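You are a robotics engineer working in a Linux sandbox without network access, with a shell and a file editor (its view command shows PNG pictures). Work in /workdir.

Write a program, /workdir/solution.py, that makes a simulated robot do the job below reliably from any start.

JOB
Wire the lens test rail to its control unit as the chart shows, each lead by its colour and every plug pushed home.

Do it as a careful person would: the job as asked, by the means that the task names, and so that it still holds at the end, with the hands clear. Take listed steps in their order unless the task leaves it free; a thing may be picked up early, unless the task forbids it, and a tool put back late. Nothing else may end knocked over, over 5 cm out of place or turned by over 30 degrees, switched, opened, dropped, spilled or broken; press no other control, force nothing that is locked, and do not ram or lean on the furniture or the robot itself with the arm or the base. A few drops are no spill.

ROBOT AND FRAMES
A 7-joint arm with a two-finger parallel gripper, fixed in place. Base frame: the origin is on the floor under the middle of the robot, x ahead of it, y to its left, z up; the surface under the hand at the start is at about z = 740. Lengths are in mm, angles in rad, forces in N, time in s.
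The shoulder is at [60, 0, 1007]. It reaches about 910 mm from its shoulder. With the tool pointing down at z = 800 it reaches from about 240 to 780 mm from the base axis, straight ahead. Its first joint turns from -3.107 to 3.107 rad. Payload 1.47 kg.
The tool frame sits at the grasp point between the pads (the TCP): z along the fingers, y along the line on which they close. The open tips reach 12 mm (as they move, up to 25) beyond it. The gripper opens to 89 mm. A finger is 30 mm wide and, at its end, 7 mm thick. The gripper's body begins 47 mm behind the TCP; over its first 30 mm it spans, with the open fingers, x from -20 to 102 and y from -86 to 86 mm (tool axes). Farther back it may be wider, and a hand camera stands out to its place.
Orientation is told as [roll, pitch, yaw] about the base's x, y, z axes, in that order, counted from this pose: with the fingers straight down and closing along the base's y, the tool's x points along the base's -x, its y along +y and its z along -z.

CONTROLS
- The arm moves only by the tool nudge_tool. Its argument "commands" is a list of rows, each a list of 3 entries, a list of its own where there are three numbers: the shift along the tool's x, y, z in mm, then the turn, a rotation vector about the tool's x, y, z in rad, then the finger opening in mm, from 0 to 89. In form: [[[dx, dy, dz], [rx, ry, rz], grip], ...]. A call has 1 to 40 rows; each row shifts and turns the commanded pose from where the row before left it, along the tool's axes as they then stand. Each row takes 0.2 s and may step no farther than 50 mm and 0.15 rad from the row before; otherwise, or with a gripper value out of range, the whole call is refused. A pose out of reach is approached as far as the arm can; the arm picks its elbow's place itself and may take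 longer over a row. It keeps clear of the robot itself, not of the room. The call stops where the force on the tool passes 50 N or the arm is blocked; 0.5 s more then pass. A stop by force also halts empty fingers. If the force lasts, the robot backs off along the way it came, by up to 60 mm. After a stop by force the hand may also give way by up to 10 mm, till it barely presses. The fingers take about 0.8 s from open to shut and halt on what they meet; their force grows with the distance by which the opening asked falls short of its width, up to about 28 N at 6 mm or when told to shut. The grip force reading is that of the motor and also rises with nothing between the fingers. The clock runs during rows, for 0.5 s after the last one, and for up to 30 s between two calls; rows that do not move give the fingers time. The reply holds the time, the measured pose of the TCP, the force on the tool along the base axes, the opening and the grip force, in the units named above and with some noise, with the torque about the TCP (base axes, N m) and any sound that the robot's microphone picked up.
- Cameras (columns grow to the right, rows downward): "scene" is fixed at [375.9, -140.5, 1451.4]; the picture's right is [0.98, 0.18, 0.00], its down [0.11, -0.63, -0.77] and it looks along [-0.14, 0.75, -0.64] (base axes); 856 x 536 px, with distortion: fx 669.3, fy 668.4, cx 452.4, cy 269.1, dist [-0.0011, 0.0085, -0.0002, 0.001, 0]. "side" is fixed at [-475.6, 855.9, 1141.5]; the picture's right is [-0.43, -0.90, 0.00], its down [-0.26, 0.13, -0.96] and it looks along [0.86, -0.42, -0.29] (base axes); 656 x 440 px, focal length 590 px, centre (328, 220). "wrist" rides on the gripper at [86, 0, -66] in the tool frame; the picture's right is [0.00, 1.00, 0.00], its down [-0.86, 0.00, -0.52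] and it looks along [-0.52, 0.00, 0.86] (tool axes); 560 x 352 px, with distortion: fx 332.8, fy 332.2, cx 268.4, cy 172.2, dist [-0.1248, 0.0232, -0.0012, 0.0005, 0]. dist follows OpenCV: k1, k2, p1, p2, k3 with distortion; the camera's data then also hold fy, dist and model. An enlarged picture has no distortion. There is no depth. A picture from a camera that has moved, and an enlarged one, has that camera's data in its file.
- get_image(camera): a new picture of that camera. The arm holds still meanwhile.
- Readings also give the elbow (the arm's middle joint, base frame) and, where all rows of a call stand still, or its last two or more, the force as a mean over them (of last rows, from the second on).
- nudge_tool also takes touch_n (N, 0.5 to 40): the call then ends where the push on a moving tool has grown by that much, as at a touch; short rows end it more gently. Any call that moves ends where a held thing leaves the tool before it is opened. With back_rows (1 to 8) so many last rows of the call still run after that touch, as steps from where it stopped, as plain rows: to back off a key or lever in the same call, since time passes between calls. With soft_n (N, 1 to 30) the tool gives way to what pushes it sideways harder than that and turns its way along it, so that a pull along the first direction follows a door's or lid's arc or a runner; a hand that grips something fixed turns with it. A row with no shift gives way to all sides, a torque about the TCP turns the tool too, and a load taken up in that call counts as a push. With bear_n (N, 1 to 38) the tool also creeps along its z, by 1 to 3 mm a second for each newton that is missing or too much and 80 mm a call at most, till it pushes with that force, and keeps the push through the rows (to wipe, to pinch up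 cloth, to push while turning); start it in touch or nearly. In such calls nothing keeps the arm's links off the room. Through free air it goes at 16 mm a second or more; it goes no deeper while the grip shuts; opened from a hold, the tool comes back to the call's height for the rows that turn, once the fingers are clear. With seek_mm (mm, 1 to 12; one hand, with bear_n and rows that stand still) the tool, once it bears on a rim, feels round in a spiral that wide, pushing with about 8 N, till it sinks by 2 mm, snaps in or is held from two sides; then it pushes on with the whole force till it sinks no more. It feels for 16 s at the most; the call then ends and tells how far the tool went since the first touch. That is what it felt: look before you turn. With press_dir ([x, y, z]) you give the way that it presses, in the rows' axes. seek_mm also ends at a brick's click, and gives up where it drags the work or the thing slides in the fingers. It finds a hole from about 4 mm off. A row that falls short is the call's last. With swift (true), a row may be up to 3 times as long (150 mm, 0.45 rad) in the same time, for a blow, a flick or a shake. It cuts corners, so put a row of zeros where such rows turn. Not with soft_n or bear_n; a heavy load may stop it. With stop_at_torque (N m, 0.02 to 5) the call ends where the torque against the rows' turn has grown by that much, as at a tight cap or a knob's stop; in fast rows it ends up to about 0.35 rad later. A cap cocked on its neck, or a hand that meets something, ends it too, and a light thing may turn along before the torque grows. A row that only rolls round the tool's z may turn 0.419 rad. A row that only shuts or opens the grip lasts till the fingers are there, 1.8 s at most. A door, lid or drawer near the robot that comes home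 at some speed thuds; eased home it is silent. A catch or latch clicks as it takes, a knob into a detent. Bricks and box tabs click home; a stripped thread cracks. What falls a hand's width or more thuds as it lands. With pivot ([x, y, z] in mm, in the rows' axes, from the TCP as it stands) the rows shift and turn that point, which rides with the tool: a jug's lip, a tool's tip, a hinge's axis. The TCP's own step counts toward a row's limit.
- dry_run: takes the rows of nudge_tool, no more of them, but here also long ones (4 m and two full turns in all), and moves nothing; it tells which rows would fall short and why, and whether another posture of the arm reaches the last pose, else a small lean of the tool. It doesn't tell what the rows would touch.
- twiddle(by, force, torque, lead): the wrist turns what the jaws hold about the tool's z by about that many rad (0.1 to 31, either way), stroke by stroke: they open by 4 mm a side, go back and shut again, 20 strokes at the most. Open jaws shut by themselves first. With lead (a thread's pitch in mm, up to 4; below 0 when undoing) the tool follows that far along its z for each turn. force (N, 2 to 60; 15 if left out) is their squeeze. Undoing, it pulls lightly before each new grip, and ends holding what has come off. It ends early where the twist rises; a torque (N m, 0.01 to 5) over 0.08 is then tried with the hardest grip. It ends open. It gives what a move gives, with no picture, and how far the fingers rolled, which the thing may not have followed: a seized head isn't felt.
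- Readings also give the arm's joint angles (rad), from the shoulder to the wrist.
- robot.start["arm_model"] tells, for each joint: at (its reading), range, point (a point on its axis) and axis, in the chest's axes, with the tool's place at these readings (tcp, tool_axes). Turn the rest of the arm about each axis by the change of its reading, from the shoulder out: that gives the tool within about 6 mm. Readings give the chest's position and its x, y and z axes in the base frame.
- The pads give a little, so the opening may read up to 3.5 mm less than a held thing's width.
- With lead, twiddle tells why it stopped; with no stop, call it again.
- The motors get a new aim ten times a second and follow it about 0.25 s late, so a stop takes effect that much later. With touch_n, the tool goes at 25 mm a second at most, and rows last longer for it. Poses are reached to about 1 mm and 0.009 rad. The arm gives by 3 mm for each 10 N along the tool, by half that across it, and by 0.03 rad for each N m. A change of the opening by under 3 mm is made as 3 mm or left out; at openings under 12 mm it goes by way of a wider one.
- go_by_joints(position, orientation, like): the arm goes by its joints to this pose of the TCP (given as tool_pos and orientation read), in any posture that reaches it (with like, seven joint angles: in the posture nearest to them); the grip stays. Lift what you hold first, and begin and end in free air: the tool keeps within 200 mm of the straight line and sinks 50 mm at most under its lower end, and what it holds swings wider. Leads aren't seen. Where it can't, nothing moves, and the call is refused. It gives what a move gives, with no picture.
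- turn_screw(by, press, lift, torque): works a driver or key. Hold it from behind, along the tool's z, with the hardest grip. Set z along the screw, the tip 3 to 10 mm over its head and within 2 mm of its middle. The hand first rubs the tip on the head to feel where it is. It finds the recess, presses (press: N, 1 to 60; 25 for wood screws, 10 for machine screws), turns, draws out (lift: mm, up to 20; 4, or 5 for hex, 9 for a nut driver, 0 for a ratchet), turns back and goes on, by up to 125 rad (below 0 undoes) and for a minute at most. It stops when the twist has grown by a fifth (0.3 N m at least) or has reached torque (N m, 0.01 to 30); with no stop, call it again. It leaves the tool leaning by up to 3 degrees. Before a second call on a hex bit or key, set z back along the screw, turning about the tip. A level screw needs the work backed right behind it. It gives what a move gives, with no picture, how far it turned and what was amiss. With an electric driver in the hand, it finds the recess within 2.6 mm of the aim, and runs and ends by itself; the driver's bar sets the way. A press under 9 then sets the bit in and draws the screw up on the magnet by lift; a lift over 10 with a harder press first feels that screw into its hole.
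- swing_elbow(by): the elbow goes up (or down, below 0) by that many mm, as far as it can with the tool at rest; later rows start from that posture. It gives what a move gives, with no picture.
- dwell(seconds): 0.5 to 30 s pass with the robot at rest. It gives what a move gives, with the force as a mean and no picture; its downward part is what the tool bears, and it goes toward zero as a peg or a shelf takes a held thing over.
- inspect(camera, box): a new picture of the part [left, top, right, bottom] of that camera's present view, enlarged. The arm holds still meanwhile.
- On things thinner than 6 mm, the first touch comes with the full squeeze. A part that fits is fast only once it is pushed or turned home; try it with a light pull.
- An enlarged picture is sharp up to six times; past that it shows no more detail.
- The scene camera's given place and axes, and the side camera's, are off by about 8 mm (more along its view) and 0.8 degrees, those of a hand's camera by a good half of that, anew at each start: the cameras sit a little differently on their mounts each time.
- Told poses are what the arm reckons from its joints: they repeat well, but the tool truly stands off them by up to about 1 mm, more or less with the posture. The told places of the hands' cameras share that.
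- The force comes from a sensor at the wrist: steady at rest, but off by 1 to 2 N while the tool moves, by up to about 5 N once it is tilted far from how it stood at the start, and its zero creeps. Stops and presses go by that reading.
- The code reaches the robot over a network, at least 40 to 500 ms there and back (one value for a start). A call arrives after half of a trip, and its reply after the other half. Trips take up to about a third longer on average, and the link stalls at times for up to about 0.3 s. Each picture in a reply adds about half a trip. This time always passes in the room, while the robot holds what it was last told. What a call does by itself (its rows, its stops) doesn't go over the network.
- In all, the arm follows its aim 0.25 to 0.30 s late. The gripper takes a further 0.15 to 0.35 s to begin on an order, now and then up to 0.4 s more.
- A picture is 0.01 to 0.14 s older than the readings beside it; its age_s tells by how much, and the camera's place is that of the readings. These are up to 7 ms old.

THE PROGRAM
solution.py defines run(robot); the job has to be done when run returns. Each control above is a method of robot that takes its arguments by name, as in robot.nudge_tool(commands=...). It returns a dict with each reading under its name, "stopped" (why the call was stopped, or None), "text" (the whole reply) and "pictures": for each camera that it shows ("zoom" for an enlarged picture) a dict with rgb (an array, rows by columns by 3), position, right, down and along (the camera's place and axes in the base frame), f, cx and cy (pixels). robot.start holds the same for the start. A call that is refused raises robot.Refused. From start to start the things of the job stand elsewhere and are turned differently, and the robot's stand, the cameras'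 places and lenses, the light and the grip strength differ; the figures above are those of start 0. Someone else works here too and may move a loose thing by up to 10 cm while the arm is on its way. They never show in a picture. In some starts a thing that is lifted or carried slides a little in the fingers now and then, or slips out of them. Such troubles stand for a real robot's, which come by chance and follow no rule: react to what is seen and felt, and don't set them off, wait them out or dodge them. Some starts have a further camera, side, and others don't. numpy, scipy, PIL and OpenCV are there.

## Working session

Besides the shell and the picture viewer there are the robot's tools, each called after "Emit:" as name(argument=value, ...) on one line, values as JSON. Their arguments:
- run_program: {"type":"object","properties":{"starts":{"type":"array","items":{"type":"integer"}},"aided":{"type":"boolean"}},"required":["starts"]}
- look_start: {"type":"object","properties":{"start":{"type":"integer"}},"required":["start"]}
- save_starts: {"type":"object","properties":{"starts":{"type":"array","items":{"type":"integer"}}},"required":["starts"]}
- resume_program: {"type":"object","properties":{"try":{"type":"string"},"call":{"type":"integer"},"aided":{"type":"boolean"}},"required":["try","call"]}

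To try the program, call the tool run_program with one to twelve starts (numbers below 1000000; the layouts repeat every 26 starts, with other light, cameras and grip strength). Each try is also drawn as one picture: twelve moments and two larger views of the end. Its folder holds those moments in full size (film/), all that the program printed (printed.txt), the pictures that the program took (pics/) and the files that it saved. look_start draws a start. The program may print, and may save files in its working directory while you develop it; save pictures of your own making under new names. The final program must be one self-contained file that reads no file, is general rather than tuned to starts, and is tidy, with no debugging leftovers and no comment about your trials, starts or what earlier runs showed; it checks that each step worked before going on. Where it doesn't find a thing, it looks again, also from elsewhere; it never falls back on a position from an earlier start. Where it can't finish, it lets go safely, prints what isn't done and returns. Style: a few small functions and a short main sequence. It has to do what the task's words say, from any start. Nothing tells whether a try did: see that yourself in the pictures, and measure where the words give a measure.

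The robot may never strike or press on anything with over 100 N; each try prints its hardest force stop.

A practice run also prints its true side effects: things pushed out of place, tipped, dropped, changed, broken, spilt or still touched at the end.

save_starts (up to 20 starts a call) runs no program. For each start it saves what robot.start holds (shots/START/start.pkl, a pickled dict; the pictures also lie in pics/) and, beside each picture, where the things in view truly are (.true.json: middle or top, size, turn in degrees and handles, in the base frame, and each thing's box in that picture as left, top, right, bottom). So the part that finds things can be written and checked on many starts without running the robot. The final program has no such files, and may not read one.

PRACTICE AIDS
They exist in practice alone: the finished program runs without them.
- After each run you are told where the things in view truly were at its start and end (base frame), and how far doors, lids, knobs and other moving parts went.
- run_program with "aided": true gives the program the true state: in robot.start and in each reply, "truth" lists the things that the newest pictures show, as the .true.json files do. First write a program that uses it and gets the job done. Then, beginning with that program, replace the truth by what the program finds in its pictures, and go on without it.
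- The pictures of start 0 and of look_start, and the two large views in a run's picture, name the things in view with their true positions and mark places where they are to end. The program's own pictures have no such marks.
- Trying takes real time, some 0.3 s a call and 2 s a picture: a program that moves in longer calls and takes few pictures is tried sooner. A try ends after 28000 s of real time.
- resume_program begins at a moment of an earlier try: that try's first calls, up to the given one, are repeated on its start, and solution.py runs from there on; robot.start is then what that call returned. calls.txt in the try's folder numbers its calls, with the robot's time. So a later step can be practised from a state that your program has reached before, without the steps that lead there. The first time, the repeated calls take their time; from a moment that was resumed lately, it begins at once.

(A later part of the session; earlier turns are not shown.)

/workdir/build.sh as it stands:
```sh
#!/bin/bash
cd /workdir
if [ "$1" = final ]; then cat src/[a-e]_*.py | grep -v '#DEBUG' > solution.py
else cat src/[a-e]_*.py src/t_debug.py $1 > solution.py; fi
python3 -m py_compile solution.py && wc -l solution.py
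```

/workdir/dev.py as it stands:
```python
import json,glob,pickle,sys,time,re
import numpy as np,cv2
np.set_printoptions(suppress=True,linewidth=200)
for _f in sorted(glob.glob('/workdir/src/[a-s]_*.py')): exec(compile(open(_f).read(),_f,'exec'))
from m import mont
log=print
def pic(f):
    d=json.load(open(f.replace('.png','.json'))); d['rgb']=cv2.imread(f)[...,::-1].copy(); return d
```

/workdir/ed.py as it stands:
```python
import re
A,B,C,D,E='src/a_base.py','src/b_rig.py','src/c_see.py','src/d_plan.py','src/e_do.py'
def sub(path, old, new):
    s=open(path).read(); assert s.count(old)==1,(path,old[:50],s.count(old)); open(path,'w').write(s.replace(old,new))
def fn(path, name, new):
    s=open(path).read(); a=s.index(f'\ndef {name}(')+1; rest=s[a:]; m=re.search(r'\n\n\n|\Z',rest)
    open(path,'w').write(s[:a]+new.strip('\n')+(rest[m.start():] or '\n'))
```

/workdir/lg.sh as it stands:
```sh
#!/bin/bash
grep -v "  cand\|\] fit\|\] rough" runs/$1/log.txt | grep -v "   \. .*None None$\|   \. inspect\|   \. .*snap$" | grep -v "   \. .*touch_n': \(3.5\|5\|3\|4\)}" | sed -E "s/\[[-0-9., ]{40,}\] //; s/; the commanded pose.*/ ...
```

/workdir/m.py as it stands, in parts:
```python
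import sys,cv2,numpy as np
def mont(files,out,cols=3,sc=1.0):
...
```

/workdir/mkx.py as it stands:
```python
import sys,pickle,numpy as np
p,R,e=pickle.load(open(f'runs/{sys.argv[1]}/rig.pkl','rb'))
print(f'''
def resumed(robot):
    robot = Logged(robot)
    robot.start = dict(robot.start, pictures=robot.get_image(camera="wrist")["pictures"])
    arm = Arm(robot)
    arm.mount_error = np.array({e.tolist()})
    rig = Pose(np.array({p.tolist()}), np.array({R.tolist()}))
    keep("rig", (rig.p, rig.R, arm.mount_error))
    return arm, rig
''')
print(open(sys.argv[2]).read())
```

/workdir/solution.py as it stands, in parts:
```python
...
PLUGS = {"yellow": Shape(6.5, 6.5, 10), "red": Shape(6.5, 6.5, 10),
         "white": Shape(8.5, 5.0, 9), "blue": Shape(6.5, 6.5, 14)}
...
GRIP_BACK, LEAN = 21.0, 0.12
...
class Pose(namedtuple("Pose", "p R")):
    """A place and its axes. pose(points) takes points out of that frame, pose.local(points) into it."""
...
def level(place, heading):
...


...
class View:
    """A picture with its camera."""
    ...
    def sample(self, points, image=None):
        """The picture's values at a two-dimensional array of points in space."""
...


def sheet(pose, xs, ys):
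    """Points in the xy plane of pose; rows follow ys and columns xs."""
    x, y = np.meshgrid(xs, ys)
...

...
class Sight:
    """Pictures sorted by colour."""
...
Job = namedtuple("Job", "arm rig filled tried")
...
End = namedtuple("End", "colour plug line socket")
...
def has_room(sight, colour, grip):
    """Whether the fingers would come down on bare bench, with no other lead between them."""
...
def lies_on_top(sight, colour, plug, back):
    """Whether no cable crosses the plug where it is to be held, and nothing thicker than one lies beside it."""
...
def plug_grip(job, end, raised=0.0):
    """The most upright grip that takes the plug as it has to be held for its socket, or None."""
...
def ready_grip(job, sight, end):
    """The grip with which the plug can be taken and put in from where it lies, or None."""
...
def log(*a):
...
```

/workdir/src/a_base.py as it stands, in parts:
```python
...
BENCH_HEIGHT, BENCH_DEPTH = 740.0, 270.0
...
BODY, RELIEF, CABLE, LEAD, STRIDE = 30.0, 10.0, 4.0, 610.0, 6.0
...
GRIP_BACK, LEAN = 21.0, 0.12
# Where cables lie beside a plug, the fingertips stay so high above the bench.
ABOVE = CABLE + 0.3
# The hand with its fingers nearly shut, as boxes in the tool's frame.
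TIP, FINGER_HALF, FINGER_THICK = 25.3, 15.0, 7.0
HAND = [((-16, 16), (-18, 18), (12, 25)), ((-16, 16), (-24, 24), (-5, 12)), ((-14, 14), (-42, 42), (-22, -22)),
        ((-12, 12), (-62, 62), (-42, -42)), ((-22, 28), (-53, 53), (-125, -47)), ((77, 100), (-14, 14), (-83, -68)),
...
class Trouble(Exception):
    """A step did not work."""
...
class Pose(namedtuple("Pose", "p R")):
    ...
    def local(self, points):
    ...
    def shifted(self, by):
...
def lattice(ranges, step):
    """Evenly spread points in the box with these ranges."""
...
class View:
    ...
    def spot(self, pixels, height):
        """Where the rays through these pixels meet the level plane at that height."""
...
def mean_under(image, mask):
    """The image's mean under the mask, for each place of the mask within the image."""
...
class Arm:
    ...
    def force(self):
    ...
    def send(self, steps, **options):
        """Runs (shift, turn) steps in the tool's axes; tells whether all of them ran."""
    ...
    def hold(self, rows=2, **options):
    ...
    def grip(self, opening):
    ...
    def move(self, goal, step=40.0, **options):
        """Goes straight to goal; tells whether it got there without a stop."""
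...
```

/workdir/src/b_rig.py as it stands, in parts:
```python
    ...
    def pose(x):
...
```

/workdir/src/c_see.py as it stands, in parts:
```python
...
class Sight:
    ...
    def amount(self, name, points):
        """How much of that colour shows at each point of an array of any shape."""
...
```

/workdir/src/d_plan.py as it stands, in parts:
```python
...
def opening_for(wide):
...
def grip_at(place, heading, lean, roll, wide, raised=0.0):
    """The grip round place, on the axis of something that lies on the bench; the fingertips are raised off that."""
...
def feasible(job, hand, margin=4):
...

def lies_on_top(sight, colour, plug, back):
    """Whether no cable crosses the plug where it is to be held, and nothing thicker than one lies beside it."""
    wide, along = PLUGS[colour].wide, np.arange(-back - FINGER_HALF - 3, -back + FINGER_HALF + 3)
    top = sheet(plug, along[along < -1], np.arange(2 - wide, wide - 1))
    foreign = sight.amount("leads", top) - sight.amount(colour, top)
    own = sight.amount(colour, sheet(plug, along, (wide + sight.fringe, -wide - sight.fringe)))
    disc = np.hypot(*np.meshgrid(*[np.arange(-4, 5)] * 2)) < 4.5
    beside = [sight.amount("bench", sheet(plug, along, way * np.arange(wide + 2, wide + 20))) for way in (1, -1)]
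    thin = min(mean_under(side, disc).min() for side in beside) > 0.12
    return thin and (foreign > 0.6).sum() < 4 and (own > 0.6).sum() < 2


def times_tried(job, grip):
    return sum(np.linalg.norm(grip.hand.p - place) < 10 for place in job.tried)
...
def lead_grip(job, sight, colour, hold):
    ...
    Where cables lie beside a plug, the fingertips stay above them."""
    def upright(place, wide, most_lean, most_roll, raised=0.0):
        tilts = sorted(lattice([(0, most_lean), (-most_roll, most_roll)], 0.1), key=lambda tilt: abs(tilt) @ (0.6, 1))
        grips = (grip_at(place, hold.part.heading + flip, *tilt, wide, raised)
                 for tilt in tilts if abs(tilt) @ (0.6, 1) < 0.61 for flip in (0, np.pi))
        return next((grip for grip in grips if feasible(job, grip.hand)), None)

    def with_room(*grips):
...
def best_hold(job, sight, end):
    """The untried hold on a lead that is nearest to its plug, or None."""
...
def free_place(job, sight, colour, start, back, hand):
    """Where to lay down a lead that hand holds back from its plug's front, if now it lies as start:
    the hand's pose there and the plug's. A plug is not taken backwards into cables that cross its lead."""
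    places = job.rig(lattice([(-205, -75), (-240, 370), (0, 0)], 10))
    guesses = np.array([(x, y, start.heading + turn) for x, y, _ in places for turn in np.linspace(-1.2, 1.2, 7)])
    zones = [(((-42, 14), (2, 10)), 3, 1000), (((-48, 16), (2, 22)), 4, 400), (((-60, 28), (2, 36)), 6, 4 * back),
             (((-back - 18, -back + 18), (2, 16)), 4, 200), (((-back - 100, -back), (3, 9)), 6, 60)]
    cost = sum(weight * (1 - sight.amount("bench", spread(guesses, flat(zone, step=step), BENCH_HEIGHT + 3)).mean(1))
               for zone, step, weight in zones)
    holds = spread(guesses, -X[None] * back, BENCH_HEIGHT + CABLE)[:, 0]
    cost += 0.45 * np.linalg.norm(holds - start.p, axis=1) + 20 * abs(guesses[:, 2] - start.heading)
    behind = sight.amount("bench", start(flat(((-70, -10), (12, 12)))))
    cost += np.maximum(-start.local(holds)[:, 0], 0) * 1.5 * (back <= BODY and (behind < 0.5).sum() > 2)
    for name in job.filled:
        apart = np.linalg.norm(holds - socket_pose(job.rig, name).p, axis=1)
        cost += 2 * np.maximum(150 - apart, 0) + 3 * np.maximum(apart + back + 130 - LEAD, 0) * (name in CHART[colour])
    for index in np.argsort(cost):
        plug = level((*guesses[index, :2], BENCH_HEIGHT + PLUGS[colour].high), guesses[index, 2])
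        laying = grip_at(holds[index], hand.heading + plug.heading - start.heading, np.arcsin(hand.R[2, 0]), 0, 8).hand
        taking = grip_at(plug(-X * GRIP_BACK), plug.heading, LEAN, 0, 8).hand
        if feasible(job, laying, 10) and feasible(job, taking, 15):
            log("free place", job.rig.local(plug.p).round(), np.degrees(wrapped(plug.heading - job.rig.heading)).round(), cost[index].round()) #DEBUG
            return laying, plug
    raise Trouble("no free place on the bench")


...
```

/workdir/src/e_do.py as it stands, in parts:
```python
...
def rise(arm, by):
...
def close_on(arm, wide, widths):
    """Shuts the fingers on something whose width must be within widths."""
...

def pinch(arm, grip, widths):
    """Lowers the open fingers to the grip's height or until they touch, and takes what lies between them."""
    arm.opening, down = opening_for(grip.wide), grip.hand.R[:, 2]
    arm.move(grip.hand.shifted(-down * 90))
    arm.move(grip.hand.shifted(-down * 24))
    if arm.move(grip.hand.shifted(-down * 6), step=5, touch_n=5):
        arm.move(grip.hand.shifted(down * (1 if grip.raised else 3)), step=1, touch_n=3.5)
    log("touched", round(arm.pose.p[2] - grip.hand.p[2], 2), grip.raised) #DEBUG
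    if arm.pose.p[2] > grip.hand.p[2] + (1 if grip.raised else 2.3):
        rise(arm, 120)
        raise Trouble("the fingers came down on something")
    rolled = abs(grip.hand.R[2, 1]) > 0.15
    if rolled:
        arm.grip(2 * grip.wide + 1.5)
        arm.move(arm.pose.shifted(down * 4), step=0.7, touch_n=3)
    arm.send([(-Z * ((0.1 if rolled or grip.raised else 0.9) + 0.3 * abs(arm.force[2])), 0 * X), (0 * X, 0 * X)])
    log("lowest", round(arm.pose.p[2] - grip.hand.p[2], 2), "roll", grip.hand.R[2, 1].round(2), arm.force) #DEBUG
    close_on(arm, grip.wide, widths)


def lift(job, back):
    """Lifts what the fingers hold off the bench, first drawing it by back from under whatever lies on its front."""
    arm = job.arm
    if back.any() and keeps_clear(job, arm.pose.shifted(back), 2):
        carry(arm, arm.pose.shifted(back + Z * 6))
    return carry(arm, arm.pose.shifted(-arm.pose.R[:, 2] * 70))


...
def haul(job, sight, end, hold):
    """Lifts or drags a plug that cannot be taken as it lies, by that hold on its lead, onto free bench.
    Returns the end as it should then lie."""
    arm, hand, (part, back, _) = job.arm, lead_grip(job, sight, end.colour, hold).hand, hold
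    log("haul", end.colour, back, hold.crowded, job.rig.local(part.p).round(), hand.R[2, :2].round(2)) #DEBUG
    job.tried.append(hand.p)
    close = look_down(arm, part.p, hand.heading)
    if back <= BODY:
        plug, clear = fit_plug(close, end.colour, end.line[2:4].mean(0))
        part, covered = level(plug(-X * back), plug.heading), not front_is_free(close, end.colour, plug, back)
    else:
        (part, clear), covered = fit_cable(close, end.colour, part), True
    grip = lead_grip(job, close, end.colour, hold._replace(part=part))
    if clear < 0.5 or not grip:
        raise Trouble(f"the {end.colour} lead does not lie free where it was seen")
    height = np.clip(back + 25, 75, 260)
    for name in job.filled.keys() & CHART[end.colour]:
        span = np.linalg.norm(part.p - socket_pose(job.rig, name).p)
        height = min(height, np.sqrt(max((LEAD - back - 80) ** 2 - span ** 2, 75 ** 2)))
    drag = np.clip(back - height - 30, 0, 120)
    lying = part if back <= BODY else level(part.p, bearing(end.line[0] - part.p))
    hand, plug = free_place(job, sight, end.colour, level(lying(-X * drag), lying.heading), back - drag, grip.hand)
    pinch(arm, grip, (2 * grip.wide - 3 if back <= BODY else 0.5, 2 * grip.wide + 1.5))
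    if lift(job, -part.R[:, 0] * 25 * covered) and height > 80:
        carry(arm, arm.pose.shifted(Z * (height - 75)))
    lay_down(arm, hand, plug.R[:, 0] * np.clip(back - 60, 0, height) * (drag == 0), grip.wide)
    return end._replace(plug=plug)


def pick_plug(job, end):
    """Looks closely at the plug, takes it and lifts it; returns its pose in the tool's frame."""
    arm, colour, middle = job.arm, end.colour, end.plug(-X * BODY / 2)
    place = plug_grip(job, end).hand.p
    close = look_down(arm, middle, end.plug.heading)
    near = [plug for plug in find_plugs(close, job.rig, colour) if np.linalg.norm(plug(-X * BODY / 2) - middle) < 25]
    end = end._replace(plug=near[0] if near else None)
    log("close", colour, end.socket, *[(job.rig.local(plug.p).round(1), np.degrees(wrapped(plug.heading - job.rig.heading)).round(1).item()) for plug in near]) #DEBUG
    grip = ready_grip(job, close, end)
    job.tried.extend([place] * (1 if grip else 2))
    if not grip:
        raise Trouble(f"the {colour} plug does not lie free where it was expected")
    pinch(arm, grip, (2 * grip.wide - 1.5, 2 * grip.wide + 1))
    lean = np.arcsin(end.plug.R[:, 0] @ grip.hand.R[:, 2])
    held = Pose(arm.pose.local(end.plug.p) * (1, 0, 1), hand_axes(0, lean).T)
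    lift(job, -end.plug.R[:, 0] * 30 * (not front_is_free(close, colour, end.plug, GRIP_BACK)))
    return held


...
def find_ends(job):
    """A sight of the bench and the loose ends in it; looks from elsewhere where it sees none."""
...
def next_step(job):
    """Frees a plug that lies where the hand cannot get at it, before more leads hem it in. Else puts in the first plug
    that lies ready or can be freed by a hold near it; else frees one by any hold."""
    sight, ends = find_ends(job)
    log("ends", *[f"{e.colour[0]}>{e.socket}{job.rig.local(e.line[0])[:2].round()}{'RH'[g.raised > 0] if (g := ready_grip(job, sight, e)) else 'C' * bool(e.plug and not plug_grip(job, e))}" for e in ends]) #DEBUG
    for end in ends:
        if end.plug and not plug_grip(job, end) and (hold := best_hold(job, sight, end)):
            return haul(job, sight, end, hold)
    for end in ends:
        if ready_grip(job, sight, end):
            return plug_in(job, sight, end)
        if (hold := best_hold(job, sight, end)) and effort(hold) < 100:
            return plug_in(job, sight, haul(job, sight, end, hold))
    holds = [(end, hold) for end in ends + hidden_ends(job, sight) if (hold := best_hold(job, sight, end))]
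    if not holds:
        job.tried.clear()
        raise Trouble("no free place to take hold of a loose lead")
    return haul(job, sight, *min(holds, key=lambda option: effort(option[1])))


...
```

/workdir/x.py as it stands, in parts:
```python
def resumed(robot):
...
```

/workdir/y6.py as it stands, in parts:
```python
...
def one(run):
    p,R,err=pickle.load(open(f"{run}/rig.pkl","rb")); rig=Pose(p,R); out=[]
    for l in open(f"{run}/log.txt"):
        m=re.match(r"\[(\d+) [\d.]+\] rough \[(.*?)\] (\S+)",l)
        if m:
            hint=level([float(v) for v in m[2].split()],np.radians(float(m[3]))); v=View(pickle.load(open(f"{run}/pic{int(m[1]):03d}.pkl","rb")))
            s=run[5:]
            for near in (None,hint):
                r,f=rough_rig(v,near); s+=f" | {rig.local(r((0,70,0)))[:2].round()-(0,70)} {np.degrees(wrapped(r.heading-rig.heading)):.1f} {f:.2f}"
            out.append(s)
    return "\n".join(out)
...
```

View /workdir/view/m.jpg

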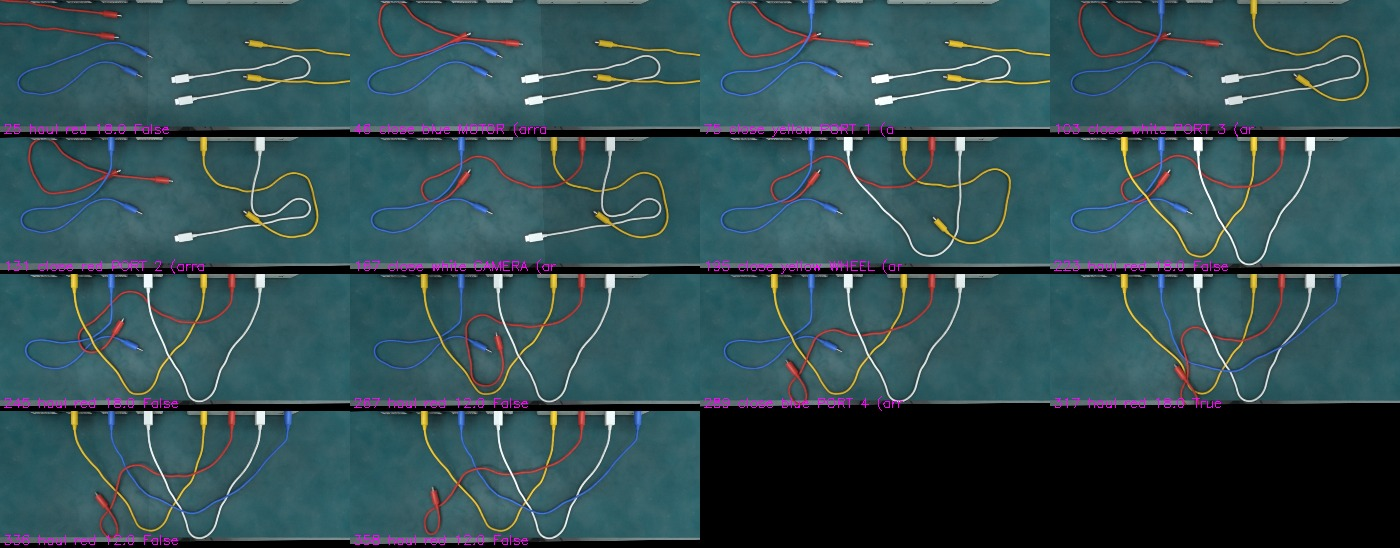

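```bash
cd /workdir; cat > y7.py <<'EOF'
import sys,pickle,glob,re,numpy as np
from solution import *
import solution as S
S.log=lambda *a:None
from m import mont
ims=[]
for run in sorted(sum([glob.glob("runs/"+a) for a in sys.argv[1:]],[])):
    p,R,err=pickle.load(open(f"{run}/rig.pkl","rb")); rig=Pose(p,R); L=open(f"{run}/log.txt").read().split("\n")
    for i,l in enumerate(L):
        m=re.match(r"\[(\d+) [\d.]+\] close (\w+) .*array\(\[(.*?)\]\), (\S+)\)",l)
        if m and "TROUBLE" in L[i+1]:
            colour=m[2]; plug=level(rig([float(v) for v in m[3].split(",")]),rig.heading+np.radians(float(m[4])))
            v=View(pickle.load(open(f"{run}/pic{int(m[1]):03d}.pkl","rb")),err); s=Sight(v); job=Job(None,rig,{},deque()); e=End(colour,plug,None,None)
            g=plug_grip(job,e); pts=sheet(plug,np.arange(-65,25,.35),np.arange(35,-35,-.35)); im=np.uint8(v.sample(pts))[...,::-1].copy()
            w=PLUGS[colour].wide
            for sg in (1,-1): cv2.rectangle(im,(int((65-36)/.35),int((35-sg*(w+4))/.35)),(int((65-6)/.35),int((35-sg*(w+11))/.35)),(255,0,255),1)
            cv2.putText(im,f"{run[14:]} {m[1]} g{int(bool(g))} r{int(bool(g and has_room(s,colour,g)))} t{int(lies_on_top(s,colour,plug,GRIP_BACK))} {int(bool(ready_grip(job,s,e)))}",(2,14),0,.5,(255,255,255),1); ims.append(im)
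mont(ims,"view/m.jpg",5,1)
EOF
python3 y7.py "02[1-38]_*"
```

```text
(no output)
```

View /workdir/view/m.jpg

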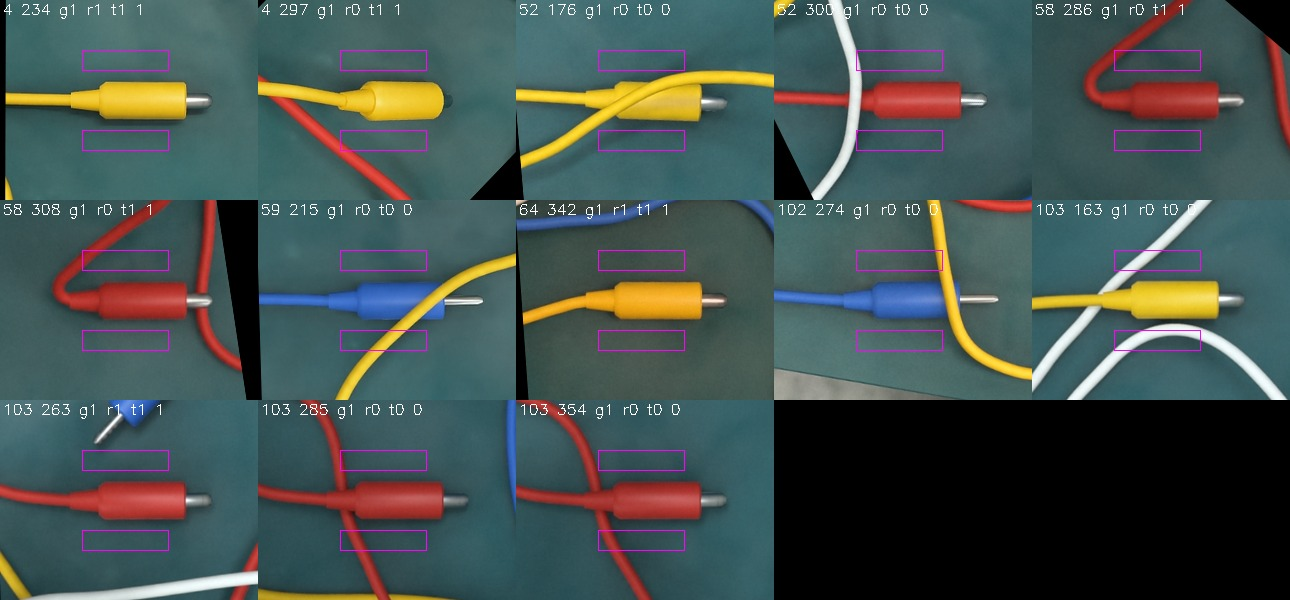

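```bash
cd /workdir; cat > p4.py <<'EOF'
from ed import *
fn(D,"lies_on_top",'''
def lies_on_top(sight, colour, plug, back):
    """Whether no cable crosses the plug where it is to be held, and nothing thicker than one lies beside it."""
    wide, along = PLUGS[colour].wide, np.arange(-back - FINGER_HALF - 2, -back + FINGER_HALF + 3)
    body = along[(along > -BODY) & (along < -1)]
    tops = [sheet(plug, body, np.arange(2 - wide, wide - 1)), sheet(plug, along[along < -1], [0])]
    foreign = sum((sight.amount("leads", top) - sight.amount(colour, top) > 0.6).sum() for top in tops)
    own = sight.amount(colour, sheet(plug, body, (wide + sight.fringe, -wide - sight.fringe)))
    disc = np.hypot(*np.meshgrid(*[np.arange(-4, 5)] * 2)) < 4.5
    beside = [sight.amount("bench", sheet(plug, along, way * np.arange(wide + 2, wide + 20))) for way in (1, -1)]
    thin = min(mean_under(side, disc).min() for side in beside) > 0.12
    return thin and foreign < 3 and (own > 0.6).sum() < 2
''')
sub(D,"""    behind = sight.amount(""","""    cost += 10 * np.maximum(50 - BENCH_DEPTH - job.rig.local(holds)[:, 0], 0)
    behind = sight.amount(""")
sub(E,"""    job.tried.extend([place] * (1 if grip else 2))
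""","""    job.tried.extend([place] * (2 if near and not grip else 1))
""")
sub(E,'''def pinch(arm, grip, widths):
    """Lowers the open fingers to the grip's height or until they touch, and takes what lies between them."""
    arm.opening, down = opening_for(grip.wide), grip.hand.R[:, 2]
''','''def draw_out(job, grip):
    """Half shuts the fingers of a rolled hand, and brings it more upright while they draw the plug off the rig."""
    arm, (lean, roll) = job.arm, np.arcsin((grip.spot.R[:, 0] @ grip.hand.R[:, 2], -grip.hand.R[2, 1]))
    arm.grip(opening_for(grip.wide - 3))
    arm.move(arm.pose.shifted(grip.hand.R[:, 2] * 4), step=0.7, touch_n=3)
    hands = [grip_at(grip.spot(Y * 85 * (rest - roll)), grip.spot.heading, lean, rest, grip.wide - 3, 1).hand
             for rest in np.arange(0.2, abs(roll) - 0.05, 0.1) * np.sign(roll)]
    hand = next((hand for hand in hands if feasible(job, hand, 2)), None)
    if hand and arm.move(hand, step=3, touch_n=12):
        arm.move(hand.shifted(-Z * 3), step=0.7, touch_n=3)


def pinch(job, grip, widths):
    """Lowers the open fingers to the grip's height or until they touch, and takes what lies between them."""
    arm, down = job.arm, grip.hand.R[:, 2]
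    arm.opening = opening_for(grip.wide)
''')
sub(E,"""        arm.grip(2 * grip.wide + 1.5)
        arm.move(arm.pose.shifted(down * 4), step=0.7, touch_n=3)
""","""        draw_out(job, grip)
""")
sub(E,"pinch(arm, grip, (2 * grip.wide - 3","pinch(job, grip, (2 * grip.wide - 3")
sub(E,"pinch(arm, grip, (2 * grip.wide - 1.5","pinch(job, grip, (2 * grip.wide - 1.5")
EOF
python3 p4.py; ./build.sh; python3 y7.py "028_start103" ; cat > e9.py <<'EOF'
def run(robot):
    arm, rig = resumed(robot)
    job = Job(arm, rig, {}, deque(maxlen=10))
    for _ in range(2):
        try: next_step(job)
        except Trouble as t: log("TROUBLE", t)
    find_ends(job); log("ends")
EOF
python3 mkx.py 028_start96 e9.py > x.py && ./build.sh x.py; sed -n 18,26p runs/028_start96/calls.txt | cut -c1-100
```

```text
1177 solution.py
1195 solution.py
18 24.4 s inspect
19 26.8 s go_by_joints
20 27.7 s nudge_tool
21 27.9 s inspect
22 32.2 s go_by_joints
23 33.1 s nudge_tool
24 33.2 s inspect
25 33.4 s inspect
26 38.3 s go_by_joints
```

Emit:
resume_program(try="028_start96", call=21)

```text
start 96: the program ran to its end; ended at 93 s after 43 calls; force stops 0; side effects: none; picture: runs/029_start96/film.png
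truly, at the start (base frame, mm): yellow lead middle [466.0, 43.0, 742.0]; yellow plug middle [468.0, 201.0, 746.0], turned -10.0 degrees; yellow plug middle [516.0, 192.0, 746.0], turned -10.0 degrees; red lead middle [474.0, 514.0, 743.0]; red plug middle [477.0, 356.0, 746.0], turned -170.0 degrees; red plug middle [525.0, 365.0, 746.0], turned -170.0 degrees; white lead middle [341.0, 70.0, 742.0]; white plug middle [339.0, 227.0, 745.0], turned -8.0 degrees; white plug middle [387.0, 221.0, 745.0], turned -8.0 degrees; blue lead middle [388.0, 500.0, 743.0]; blue plug middle [311.0, 359.0, 746.0], turned 159.0 degrees; blue plug middle [356.0, 344.0, 746.0], turned 160.0 degrees
truly, at the end (base frame, mm): yellow lead middle [466.0, 43.0, 742.0]; yellow plug middle [468.0, 201.0, 746.0], turned -10.0 degrees; yellow plug middle [516.0, 192.0, 746.0], turned -10.0 degrees; red lead middle [472.0, 514.0, 743.0]; red plug middle [476.0, 356.0, 746.0], turned -170.0 degrees; red plug middle [520.0, 365.0, 747.0], turned -167.0 degrees; white lead middle [341.0, 70.0, 742.0]; white plug middle [339.0, 227.0, 745.0], turned -8.0 degrees; white plug middle [387.0, 221.0, 745.0], turned -8.0 degrees; blue lead middle [388.0, 500.0, 743.0]; blue plug middle [311.0, 359.0, 746.0], turned 159.0 degrees; blue plug middle [356.0, 344.0, 746.0], turned 160.0 degrees
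```

```bash
cd /workdir; grep -v cand runs/029_start96/log.txt | sed -E "s/\[[-0-9., ]{40,}\] //; s/; the commanded pose.*//" | cut -c1-200 | head -50
```

```text
[1 0]    . get_i {'camera': 'wrist'} None None None None None None
[2 30.9]    . go_by {'position': [361.24, 278.37, 1141.53], 'orientation': [0.0, 0.3, -3.14], 'like': [0.81, 0.3, 0.0, 1.8, 0.0, 1.1, 0.81]} [361.0, 278.2, 1141.7] [-0.1, 0.0, 0.2] 88.8 None None
[3 31.8]    . nudge {'commands': 1} [361.3, 278.6, 1141.6] [0.1, 0.1, -0.1] 88.8 None None
[4 31.8]    . inspect [236, 5, 535, 191]
[5 31.8]    . inspect [1, 5, 300, 191]
[5 31.8] ends r>LAMP[-19. 137.]C w>PORT 3[-157.   22.]R y>PORT 1[-27.  -6.]C b>MOTOR[-194.  118.]R w>CAMERA[-205.   29.]R b>PORT 4[-239.  133.]R y>WHEEL[-74.   3.]R r>PORT 2[-66. 128.]R
[5 31.8] haul red 18.0 False [-22. 155.   2.] [ 0.   -0.48]
[6 36.8]    . go_by {'position': [509.81, 434.22, 931.78], 'orientation': [0.0, 0.25, 1.75], 'like': [0.81, 0.3, 0.0, 1.8, 0.0, 1.1, 2.19]} [509.6, 434.5, 931.8] [-0.4, -0.1, -0.1] 88.8 None None
[7 37.7]    . nudge {'commands': 1} [509.7, 434.6, 932.0] [0.0, 0.0, -0.1] 88.8 None None
[8 37.7]    . inspect [202, 7, 331, 133]
[8 37.7] free place [-75.  70.   6.] -80.0 42.0
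[9 40.4]    . nudge {'commands': 6} [464.9, 368.6, 850.6] [0.2, 0.2, 0.0] 20.7 None None
[10 41.7]    . nudge {'commands': 3} [497.0, 367.7, 791.8] [0.0, 0.2, 0.0] 20.7 None None
[11 43.4]    . nudge {'commands': 5, 'touch_n': 5} [505.4, 368.9, 777.2] [0.0, 0.1, 0.0] 20.7 None None
[12 46.4]    . nudge {'commands': 11, 'touch_n': 3.5} [509.5, 368.0, 771.4] [0.1, 0.1, 0.1] 20.7 stopped in row 11: the force on the tool changed by as much as was asked
[12 46.4] touched -0.4 0.0
[13 47.7]    . nudge {'commands': 1} [509.5, 368.0, 771.4] [0.0, 0.2, -0.1] 14.7 None None
[14 49.3]    . nudge {'commands': 7, 'touch_n': 3} [510.5, 367.9, 770.0] [0.1, -0.1, 0.2] 14.7 stopped in row 5: the force on the tool changed by as much as was asked
[15 51.6]    . nudge {'commands': 8, 'touch_n': 12} [493.9, 366.6, 775.9] [-0.8, -1.4, 9.6] 14.7 None None
[16 53.4]    . nudge {'commands': 15, 'touch_n': 3} [493.6, 366.6, 775.4] [0.2, 0.0, -0.2] 14.7 stopped in row 6: the force on the tool changed by as much as was asked
[17 54.5]    . nudge {'commands': 2} [493.8, 366.5, 775.9] [0.1, 0.1, 0.0] 14.7 None None
[17 54.5] lowest 4.1 roll -0.48 [0.1 0.1 0. ]
[18 56.0]    . nudge {'commands': 1} [493.8, 366.5, 775.8] [0.2, -0.1, -0.1] 0.0 None None
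[18 56.0] width 0.0
[19 57.4]    . nudge {'commands': 1} [494.2, 366.6, 776.4] [0.9, 0.1, 1.1] 22.8 None None
[20 59.3]    . nudge {'commands': 6} [468.3, 373.9, 893.3] [0.1, 0.0, -0.2] 22.8 None None
[20 59.3] TROUBLE the fingers did not take what they should
[21 61.8]    . go_by {'position': [361.24, 278.37, 1141.53], 'orientation': [0.0, 0.3, -3.14], 'like': [0.81, 0.3, 0.0, 1.8, 0.0, 1.1, 0.81]} [361.6, 277.9, 1141.3] [0.3, 0.3, -0.1] 22.8 None None
[22 62.7]    . nudge {'commands': 1} [361.7, 278.1, 1141.1] [0.2, 0.2, 0.1] 22.8 None None
[23 62.7]    . inspect [234, 3, 534, 190]
[24 62.7]    . inspect [0, 3, 299, 190]
[24 62.7] ends r>LAMP[-22. 136.]C b>MOTOR[-193.  118.]R w>PORT 3[-157.   22.]R y>PORT 1[-27.  -6.]C w>CAMERA[-205.   28.]R b>PORT 4[-239.  133.]R y>WHEEL[-74.   2.]R r>PORT 2[-67. 127.]R
[24 62.7] haul red 30.0 False [-27. 166.   2.] [ 0.   -0.48]
[25 67.6]    . go_by {'position': [506.03, 445.55, 931.78], 'orientation': [0.0, 0.25, 1.73], 'like': [0.82, 0.3, 0.0, 1.8, 0.0, 1.1, 2.24]} [506.8, 445.8, 931.7] [0.5, -0.5, 0.1] 22.8 None None
[26 68.5]    . nudge {'commands': 1} [506.6, 445.6, 931.4] [0.3, -0.1, 0.0] 22.8 None None
[27 68.5]    . inspect [203, 8, 332, 134]
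[27 68.5] free place [-75.  60.   6.] -80.0 42.0
[28 71.2]    . nudge {'commands': 6} [461.5, 368.7, 849.7] [0.7, 0.3, 0.4] 20.0 None None
[29 72.5]    . nudge {'commands': 3} [493.3, 374.9, 791.9] [0.3, 0.2, -0.1] 20.0 None None
[30 74.2]    . nudge {'commands': 5, 'touch_n': 5} [501.8, 376.4, 776.5] [0.3, 0.2, -0.1] 20.0 None None
[31 77.0]    . nudge {'commands': 11, 'touch_n': 3.5} [505.6, 376.4, 770.1] [0.1, 0.1, 0.3] 20.0 stopped in row 11: the force on the tool changed by as much as was asked
[31 77.0] touched -0.49 0.0
[32 78.2]    . nudge {'commands': 1} [505.6, 376.4, 770.1] [0.4, 0.2, 0.0] 14.7 None None
[33 79.8]    . nudge {'commands': 7, 'touch_n': 3} [506.3, 376.4, 768.9] [0.3, 0.0, 0.0] 14.7 stopped in row 5: the force on the tool changed by as much as was asked
[34 82.1]    . nudge {'commands': 8, 'touch_n': 12} [489.6, 374.0, 775.0] [0.0, -2.9, 9.8] 15.2 None None
[35 83.7]    . nudge {'commands': 15, 'touch_n': 3} [490.1, 374.4, 774.9] [0.1, 0.2, -0.2] 14.7 stopped in row 5: the force on the tool changed by as much as was asked
[36 84.8]    . nudge {'commands': 2} [489.5, 374.4, 775.1] [0.5, 0.0, -0.1] 14.7 None None
[36 84.8] lowest 4.51 roll -0.48 [ 0.5  0.  -0.1]
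[37 86.3]    . nudge {'commands': 1} [489.8, 374.1, 775.3] [0.3, 0.0, -0.1] 0.0 None None
[37 86.3] width 0.0
```

```bash
cd /workdir; cat > p5.py <<'EOF'
from ed import *
fn(E,"draw_out",'''
def draw_out(job, grip):
    """Nearly shuts the fingers of a rolled hand, draws the plug off the rig and brings the hand more upright."""
    def hand(rest, aside, raised=0.0):
        return grip_at(grip.spot(Y * aside), grip.spot.heading, lean, rest, grip.wide - 3.8, raised).hand

    arm, (lean, roll) = job.arm, np.arcsin((grip.spot.R[:, 0] @ grip.hand.R[:, 2], -grip.hand.R[2, 1]))
    arm.grip(opening_for(grip.wide - 3.8))
    arm.move(arm.pose.shifted(grip.hand.R[:, 2] * 4), step=0.7, touch_n=4)
    raised = arm.pose.p[2] - hand(roll, 0).p[2] - 0.3
    for rest in np.arange(0.2, abs(roll) - 0.05, 0.1) * np.sign(roll):
        aside = 85 * (rest - roll)
        if feasible(job, hand(rest, aside), 2):
            arm.move(hand(roll, aside * 0.8, raised), step=3)
            arm.move(hand(rest, aside, raised), step=3)
            return
''')
EOF
python3 p5.py; python3 mkx.py 028_start96 e9.py > x.py && ./build.sh x.py
```

```text
1200 solution.py
```

Emit:
resume_program(try="028_start96", call=21)

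```text
start 96: the program ran to its end; ended at 96 s after 43 calls; force stops 0; side effects: none; picture: runs/030_start96/film.png
truly, at the start (base frame, mm): yellow lead middle [466.0, 43.0, 742.0]; yellow plug middle [468.0, 201.0, 746.0], turned -10.0 degrees; yellow plug middle [516.0, 192.0, 746.0], turned -10.0 degrees; red lead middle [474.0, 514.0, 743.0]; red plug middle [477.0, 356.0, 746.0], turned -170.0 degrees; red plug middle [525.0, 365.0, 746.0], turned -170.0 degrees; white lead middle [341.0, 70.0, 742.0]; white plug middle [339.0, 227.0, 745.0], turned -8.0 degrees; white plug middle [387.0, 221.0, 745.0], turned -8.0 degrees; blue lead middle [388.0, 500.0, 743.0]; blue plug middle [311.0, 359.0, 746.0], turned 159.0 degrees; blue plug middle [356.0, 344.0, 746.0], turned 160.0 degrees
truly, at the end (base frame, mm): yellow lead middle [466.0, 43.0, 742.0]; yellow plug middle [468.0, 201.0, 746.0], turned -10.0 degrees; yellow plug middle [516.0, 192.0, 746.0], turned -10.0 degrees; red lead middle [472.0, 514.0, 743.0]; red plug middle [475.0, 356.0, 746.0], turned -170.0 degrees; red plug middle [515.0, 364.0, 746.0], turned -172.0 degrees; white lead middle [341.0, 70.0, 742.0]; white plug middle [339.0, 227.0, 745.0], turned -8.0 degrees; white plug middle [387.0, 221.0, 745.0], turned -8.0 degrees; blue lead middle [388.0, 500.0, 743.0]; blue plug middle [311.0, 359.0, 746.0], turned 159.0 degrees; blue plug middle [356.0, 344.0, 746.0], turned 160.0 degrees
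```

```bash
cd /workdir; grep -v "cand\|go_by\|inspect" runs/030_start96/log.txt | sed -E "s/\[[-0-9., ]{40,}\] //; s/; the commanded pose.*//" | cut -c1-150 | sed -n 8,50p
```

```text
[10 42.1]    . nudge {'commands': 3} [496.9, 368.2, 791.6] [0.1, 0.3, -0.1] 20.7 None None
[11 43.8]    . nudge {'commands': 5, 'touch_n': 5} [506.2, 368.0, 777.6] [0.1, 0.2, 0.1] 20.7 None None
[12 46.7]    . nudge {'commands': 11, 'touch_n': 3.5} [508.9, 368.0, 771.5] [-0.2, -0.1, 0.3] 20.7 stopped in row 11: the force on the tool changed by
[12 46.7] touched -0.3 0.0
[13 48.2]    . nudge {'commands': 1} [508.9, 368.0, 771.5] [0.1, 0.0, 0.1] 13.6 None None
[14 50.3]    . nudge {'commands': 7, 'touch_n': 4} [510.8, 367.9, 769.8] [0.4, 0.2, 0.7] 14.0 stopped in row 7: the force on the tool changed by as mu
[15 52.9]    . nudge {'commands': 9} [490.3, 365.0, 770.6] [0.6, 0.1, 2.6] 13.6 None None
[16 55.2]    . nudge {'commands': 8} [495.9, 366.8, 775.6] [-0.6, -1.3, 13.2] 14.0 None None
[17 56.3]    . nudge {'commands': 2} [492.5, 366.4, 775.4] [-1.6, -0.4, 7.8] 13.6 None None
[17 56.3] lowest 3.6 roll -0.48 [-1.6 -0.4  7.8]
[18 57.8]    . nudge {'commands': 1} [492.2, 364.6, 771.1] [0.1, 0.0, 0.0] 0.0 None None
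[18 57.8] width 0.0
[19 59.3]    . nudge {'commands': 1} [493.9, 364.9, 775.0] [1.0, -0.6, 4.7] 22.8 None None
[20 61.1]    . nudge {'commands': 6} [466.8, 371.7, 888.5] [0.2, 0.0, -0.1] 22.8 None None
[20 61.1] TROUBLE the fingers did not take what they should
[22 64.5]    . nudge {'commands': 1} [361.2, 278.3, 1141.0] [0.2, 0.0, -0.1] 22.8 None None
[24 64.5] ends r>LAMP[-24. 136.]C b>MOTOR[-194.  118.]R w>PORT 3[-157.   22.]R y>PORT 1[-27.  -6.]C w>CAMERA[-205.   29.]R b>PORT 4[-239.  133.]R y>WH
[24 64.5] haul red 30.0 False [-29. 165.   2.] [ 0.09 -0.39]
[26 70.3]    . nudge {'commands': 1} [475.1, 432.3, 931.7] [0.3, -0.1, -0.1] 22.8 None None
[27 70.3] free place [-75.  60.   6.] -80.0 42.0
[28 73.4]    . nudge {'commands': 8} [467.8, 383.6, 854.1] [0.3, 0.2, 0.0] 20.0 None None
[29 74.7]    . nudge {'commands': 3} [496.1, 379.8, 793.5] [0.4, 0.2, -0.1] 20.0 None None
[30 76.4]    . nudge {'commands': 5, 'touch_n': 5} [501.8, 379.9, 776.7] [0.4, 0.1, 0.2] 20.0 None None
[31 79.1]    . nudge {'commands': 11, 'touch_n': 3.5} [505.6, 379.2, 771.1] [-0.2, 0.2, 0.6] 20.0 stopped in row 11: the force on the tool changed by 
[31 79.1] touched -0.28 0.0
[32 80.4]    . nudge {'commands': 1} [505.7, 379.2, 771.1] [0.4, 0.1, 0.0] 12.9 None None
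[33 82.4]    . nudge {'commands': 7, 'touch_n': 4} [507.0, 379.8, 769.8] [0.7, 0.2, 0.9] 13.1 stopped in row 7: the force on the tool changed by as mu
[34 84.3]    . nudge {'commands': 6} [493.0, 378.4, 772.3] [0.5, -0.3, 4.6] 13.1 None None
[35 86.2]    . nudge {'commands': 6} [496.4, 379.1, 774.7] [0.2, -1.1, 12.5] 13.1 None None
[36 87.3]    . nudge {'commands': 2} [494.0, 378.8, 775.1] [0.4, 0.2, 8.2] 13.1 None None
[36 87.3] lowest 3.72 roll -0.39 [0.4 0.2 8.2]
[37 88.8]    . nudge {'commands': 1} [490.9, 378.3, 773.6] [-3.2, -0.5, 8.0] 0.0 None None
[37 88.8] width 0.0
[38 90.5]    . nudge {'commands': 1} [491.2, 378.0, 774.2] [0.3, -0.2, 1.6] 22.8 None None
[39 92.4]    . nudge {'commands': 6} [467.6, 384.3, 886.2] [0.4, -0.2, 0.0] 22.8 None None
[39 92.4] TROUBLE the fingers did not take what they should
[41 95.8]    . nudge {'commands': 1} [361.3, 278.6, 1141.7] [0.5, 0.1, -0.1] 22.8 None None
[43 95.8] ends
```

```bash
cd /workdir; cat > p6.py <<'EOF'
from ed import *
import re
s=open(E).read(); a=s.index("def draw_out("); b=s.index("def pinch("); open(E,"w").write(s[:a]+s[b:])
fn(E,"pinch",'''
def straddle(arm, grip):
    """Lowers the open fingers to the grip's height or until they touch; rolled ones go on down half shut."""
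    arm.opening, down = opening_for(grip.wide), grip.hand.R[:, 2]
    arm.move(grip.hand.shifted(-down * 90))
    arm.move(grip.hand.shifted(-down * 24))
    if arm.move(grip.hand.shifted(-down * 6), step=5, touch_n=5):
        arm.move(grip.hand.shifted(down * (1 if grip.raised else 3)), step=1, touch_n=3.5)
    log("touched", round(arm.pose.p[2] - grip.hand.p[2], 2), grip.raised) #DEBUG
    if arm.pose.p[2] > grip.hand.p[2] + (1 if grip.raised else 2.3):
        rise(arm, 120)
        raise Trouble("the fingers came down on something")
    rolled = abs(grip.hand.R[2, 1]) > 0.15
    if rolled:
        arm.grip(2 * grip.wide + 0.7)
        arm.move(arm.pose.shifted(down * 4), step=0.7, touch_n=3.5)
    arm.send([(-Z * ((0.1 if rolled or grip.raised else 0.9) + 0.3 * abs(arm.force[2])), 0 * X), (0 * X, 0 * X)])
    log("lowest", round(arm.pose.p[2] - grip.hand.p[2], 2), "roll", grip.hand.R[2, 1].round(2), arm.force) #DEBUG


def roll_out(arm, grip):
    """Rolls a plug that lies too near the rig to be gripped away from it, under the upper fingertip."""
    towards = grip.spot.R[:, 1] * np.sign(grip.spot.R[:, 1] @ grip.hand.R[:, 2])
    arm.move(arm.pose.shifted(-towards * 22), step=3, touch_n=20)
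    rise(arm, 120)
''')
sub(E,"""    pinch(job, grip, (2 * grip.wide - 3 if back <= BODY else 0.5, 2 * grip.wide + 1.5))
""","""    straddle(arm, grip)
    if abs(grip.hand.R[2, 1]) > STEEP:
        roll_out(arm, grip)
        return end
    close_on(arm, grip.wide, (2 * grip.wide - 3 if back <= BODY else 0.5, 2 * grip.wide + 1.5))
""")
sub(E,"""    pinch(job, grip, (2 * grip.wide - 1.5, 2 * grip.wide + 1))
""","""    straddle(arm, grip)
    close_on(arm, grip.wide, (2 * grip.wide - 1.5, 2 * grip.wide + 1))
""")
sub(A,"""# Where cables lie beside a plug, the fingertips stay so high above the bench.
ABOVE = CABLE + 0.3
""","""# Where cables lie beside a plug, the fingertips stay so high above the bench.
ABOVE = CABLE + 0.3
# Rolled farther than this, the fingers no longer reach round a plug on the bench.
STEEP = 0.43
""")
sub(E,"""(hold := best_hold(job, sight, end)):
            return haul(job, sight, end, hold)""","""(hold := best_hold(job, sight, end)) and hold.back < LEAD / 2:
            return haul(job, sight, end, hold)""")
EOF
python3 p6.py; sed -i 's/range(2)/range(6)/' e9.py; python3 mkx.py 028_start96 e9.py > x.py && ./build.sh x.py
```

```text
1196 solution.py
```

Emit:
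resume_program(try="028_start96", call=21)

```text
start 96: the program ran to its end; ended at 183 s after 92 calls; force stops 0; side effects: none; picture: runs/031_start96/film.png
truly, at the start (base frame, mm): yellow lead middle [466.0, 43.0, 742.0]; yellow plug middle [468.0, 201.0, 746.0], turned -10.0 degrees; yellow plug middle [516.0, 192.0, 746.0], turned -10.0 degrees; red lead middle [474.0, 514.0, 743.0]; red plug middle [477.0, 356.0, 746.0], turned -170.0 degrees; red plug middle [525.0, 365.0, 746.0], turned -170.0 degrees; white lead middle [341.0, 70.0, 742.0]; white plug middle [339.0, 227.0, 745.0], turned -8.0 degrees; white plug middle [387.0, 221.0, 745.0], turned -8.0 degrees; blue lead middle [388.0, 500.0, 743.0]; blue plug middle [311.0, 359.0, 746.0], turned 159.0 degrees; blue plug middle [356.0, 344.0, 746.0], turned 160.0 degrees
truly, at the end (base frame, mm): yellow lead middle [463.0, 44.0, 742.0]; yellow plug middle [463.0, 202.0, 747.0], turned -7.0 degrees; yellow plug middle [513.0, 194.0, 747.0], turned -13.0 degrees; red lead middle [472.0, 513.0, 743.0]; red plug middle [472.0, 356.0, 747.0], turned -170.0 degrees; red plug middle [522.0, 364.0, 747.0], turned -169.0 degrees; white lead middle [341.0, 70.0, 742.0]; white plug middle [339.0, 227.0, 745.0], turned -8.0 degrees; white plug middle [387.0, 221.0, 745.0], turned -8.0 degrees; blue lead middle [388.0, 500.0, 743.0]; blue plug middle [311.0, 359.0, 746.0], turned 159.0 degrees; blue plug middle [356.0, 344.0, 746.0], turned 160.0 degrees
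```

```bash
cd /workdir; ./lg.sh 031_start96 130 | grep -v "push \|gap \|free place\|in hand\|touched"; python3 sv.py 031_start96
```

```text
5 ends r>LAMP[-19,136]C w>PORT 3[-157,22]R y>PORT 1[-27,-6]C b>MOTOR[-194,118]R w>CAMERA[-205,29]R b>PORT 4[-239,133]R y>WHEEL[-74
5 haul red 18.0 False [-22,154,2] [0,-0.48]
15 lowest -1.7 roll -0.48 [0.6 0.5 2.8]
21 ends r>LAMP[-20,136]C w>PORT 3[-157,22]R y>PORT 1[-27,-6]C b>MOTOR[-194,118]R w>CAMERA[-205,28]R b>PORT 4[-239,133]R y>WHEEL[-7
21 haul red 30.0 False [-25,166,2] [0,-0.48]
31 lowest -1.79 roll -0.48 [0.6 0.1 0.9]
37 ends r>LAMP[-21,136]C w>PORT 3[-157,22]R b>MOTOR[-194,117]R y>PORT 1[-27,-6]C w>CAMERA[-205,28]R b>PORT 4[-239,133]R y>WHEEL[-7
37 haul red 246.0 False [-62,377,2] [0.1 0.1]
40 TROUBLE the red lead does not lie free where it was seen
44 ends r>LAMP[-21,136]C w>PORT 3[-157,22]R y>PORT 1[-27,-6]C b>MOTOR[-194,118]R w>CAMERA[-205,28]R b>PORT 4[-239,132]R y>WHEEL[-7
44 haul yellow 18.0 False [-30,-24,2] [0,-0.48]
54 lowest -1.99 roll -0.48 [0.5 -0.2 1,]
60 ends r>LAMP[-20,136]C w>PORT 3[-157,22]R b>MOTOR[-194,118]R y>PORT 1[-28,-5]C w>CAMERA[-205,29]R b>PORT 4[-239,133]R y>WHEEL[-7
60 haul yellow 30.0 False [-33,-35,2] [0,-0.48]
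70 lowest -2.39 roll -0.48 [0.3 -0.1 0.1]
76 ends r>LAMP[-21,136]C w>PORT 3[-157,22]R b>MOTOR[-194,118]R y>PORT 1[-29,-5]C w>CAMERA[-205,29]R b>PORT 4[-239,133]R y>WHEEL[-7
76 haul yellow 6.0 False [-30,-11,2] [0,-0.48]
86 lowest -2.39 roll -0.48 [0.3 -0.2 0.2]
92 ends
```

```bash
cd /workdir; cat > p7.py <<'EOF'
from ed import *
s=open(E).read(); a=s.index("def roll_out("); b=s.index("def lift("); open(E,"w").write(s[:a]+s[b:])
sub(E,"""    straddle(arm, grip)
    if abs(grip.hand.R[2, 1]) > STEEP:
        roll_out(arm, grip)
        return end
    close_on(arm, grip.wide, (2 * grip.wide - 3 if back <= BODY else 0.5, 2 * grip.wide + 1.5))
""","""    pinch(arm, grip, (2 * grip.wide - 3 if back <= BODY else 0.5, 2 * grip.wide + 1.5))
""")
sub(E,"""    straddle(arm, grip)
    close_on(arm, grip.wide, (2 * grip.wide - 1.5, 2 * grip.wide + 1))
""","""    pinch(arm, grip, (2 * grip.wide - 1.5, 2 * grip.wide + 1))
""")
sub(E,'''def straddle(arm, grip):
    """Lowers the open fingers to the grip's height or until they touch; rolled ones go on down half shut."""
''','''def pinch(arm, grip, widths):
    """Lowers the open fingers to the grip's height or until they touch, and takes what lies between them.
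    A rolled hand gets deeper once its fingers are half shut."""
''')
sub(E,"""arm.force) #DEBUG


def lift""","""arm.force) #DEBUG
    close_on(arm, grip.wide, widths)


def lift""")
sub(A,"""# Rolled farther than this, the fingers no longer reach round a plug on the bench.
STEEP = 0.43
""","")
sub(D,"""        tilts = sorted(lattice([(0, most_lean), (-most_roll, most_roll)], 0.1), key=lambda tilt: abs(tilt) @ (0.6, 1))
        grips = (grip_at(place, hold.part.heading + flip, *tilt, wide, raised)
                 for tilt in tilts if abs(tilt) @ (0.6, 1) < 0.61 for flip in (0, np.pi))
        return next((grip for grip in grips if feasible(job, grip.hand)), None)
""","""        tilts = lattice([(0, most_lean), (-2 * most_roll, 2 * most_roll)], 0.1) * (1, 0.5)
        grips = (grip_at(place, hold.part.heading + flip, *tilt, wide, raised)
                 for tilt in sorted(tilts, key=awkward) if awkward(tilt) < 0.61 for flip in (0, np.pi))
        return next((grip for grip in grips if feasible(job, grip.hand, 2.5)), None)
""")
sub(D,"""    def upright(place, wide, most_lean""","""    def awkward(tilt):
        return 0.6 * tilt[0] + abs(tilt[1])

    def upright(place, wide, most_lean""")
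EOF
python3 p7.py; sed -i 's/range(6)/range(3)/' e9.py; python3 mkx.py 028_start96 e9.py > x.py && ./build.sh x.py
```

```text
1187 solution.py
```

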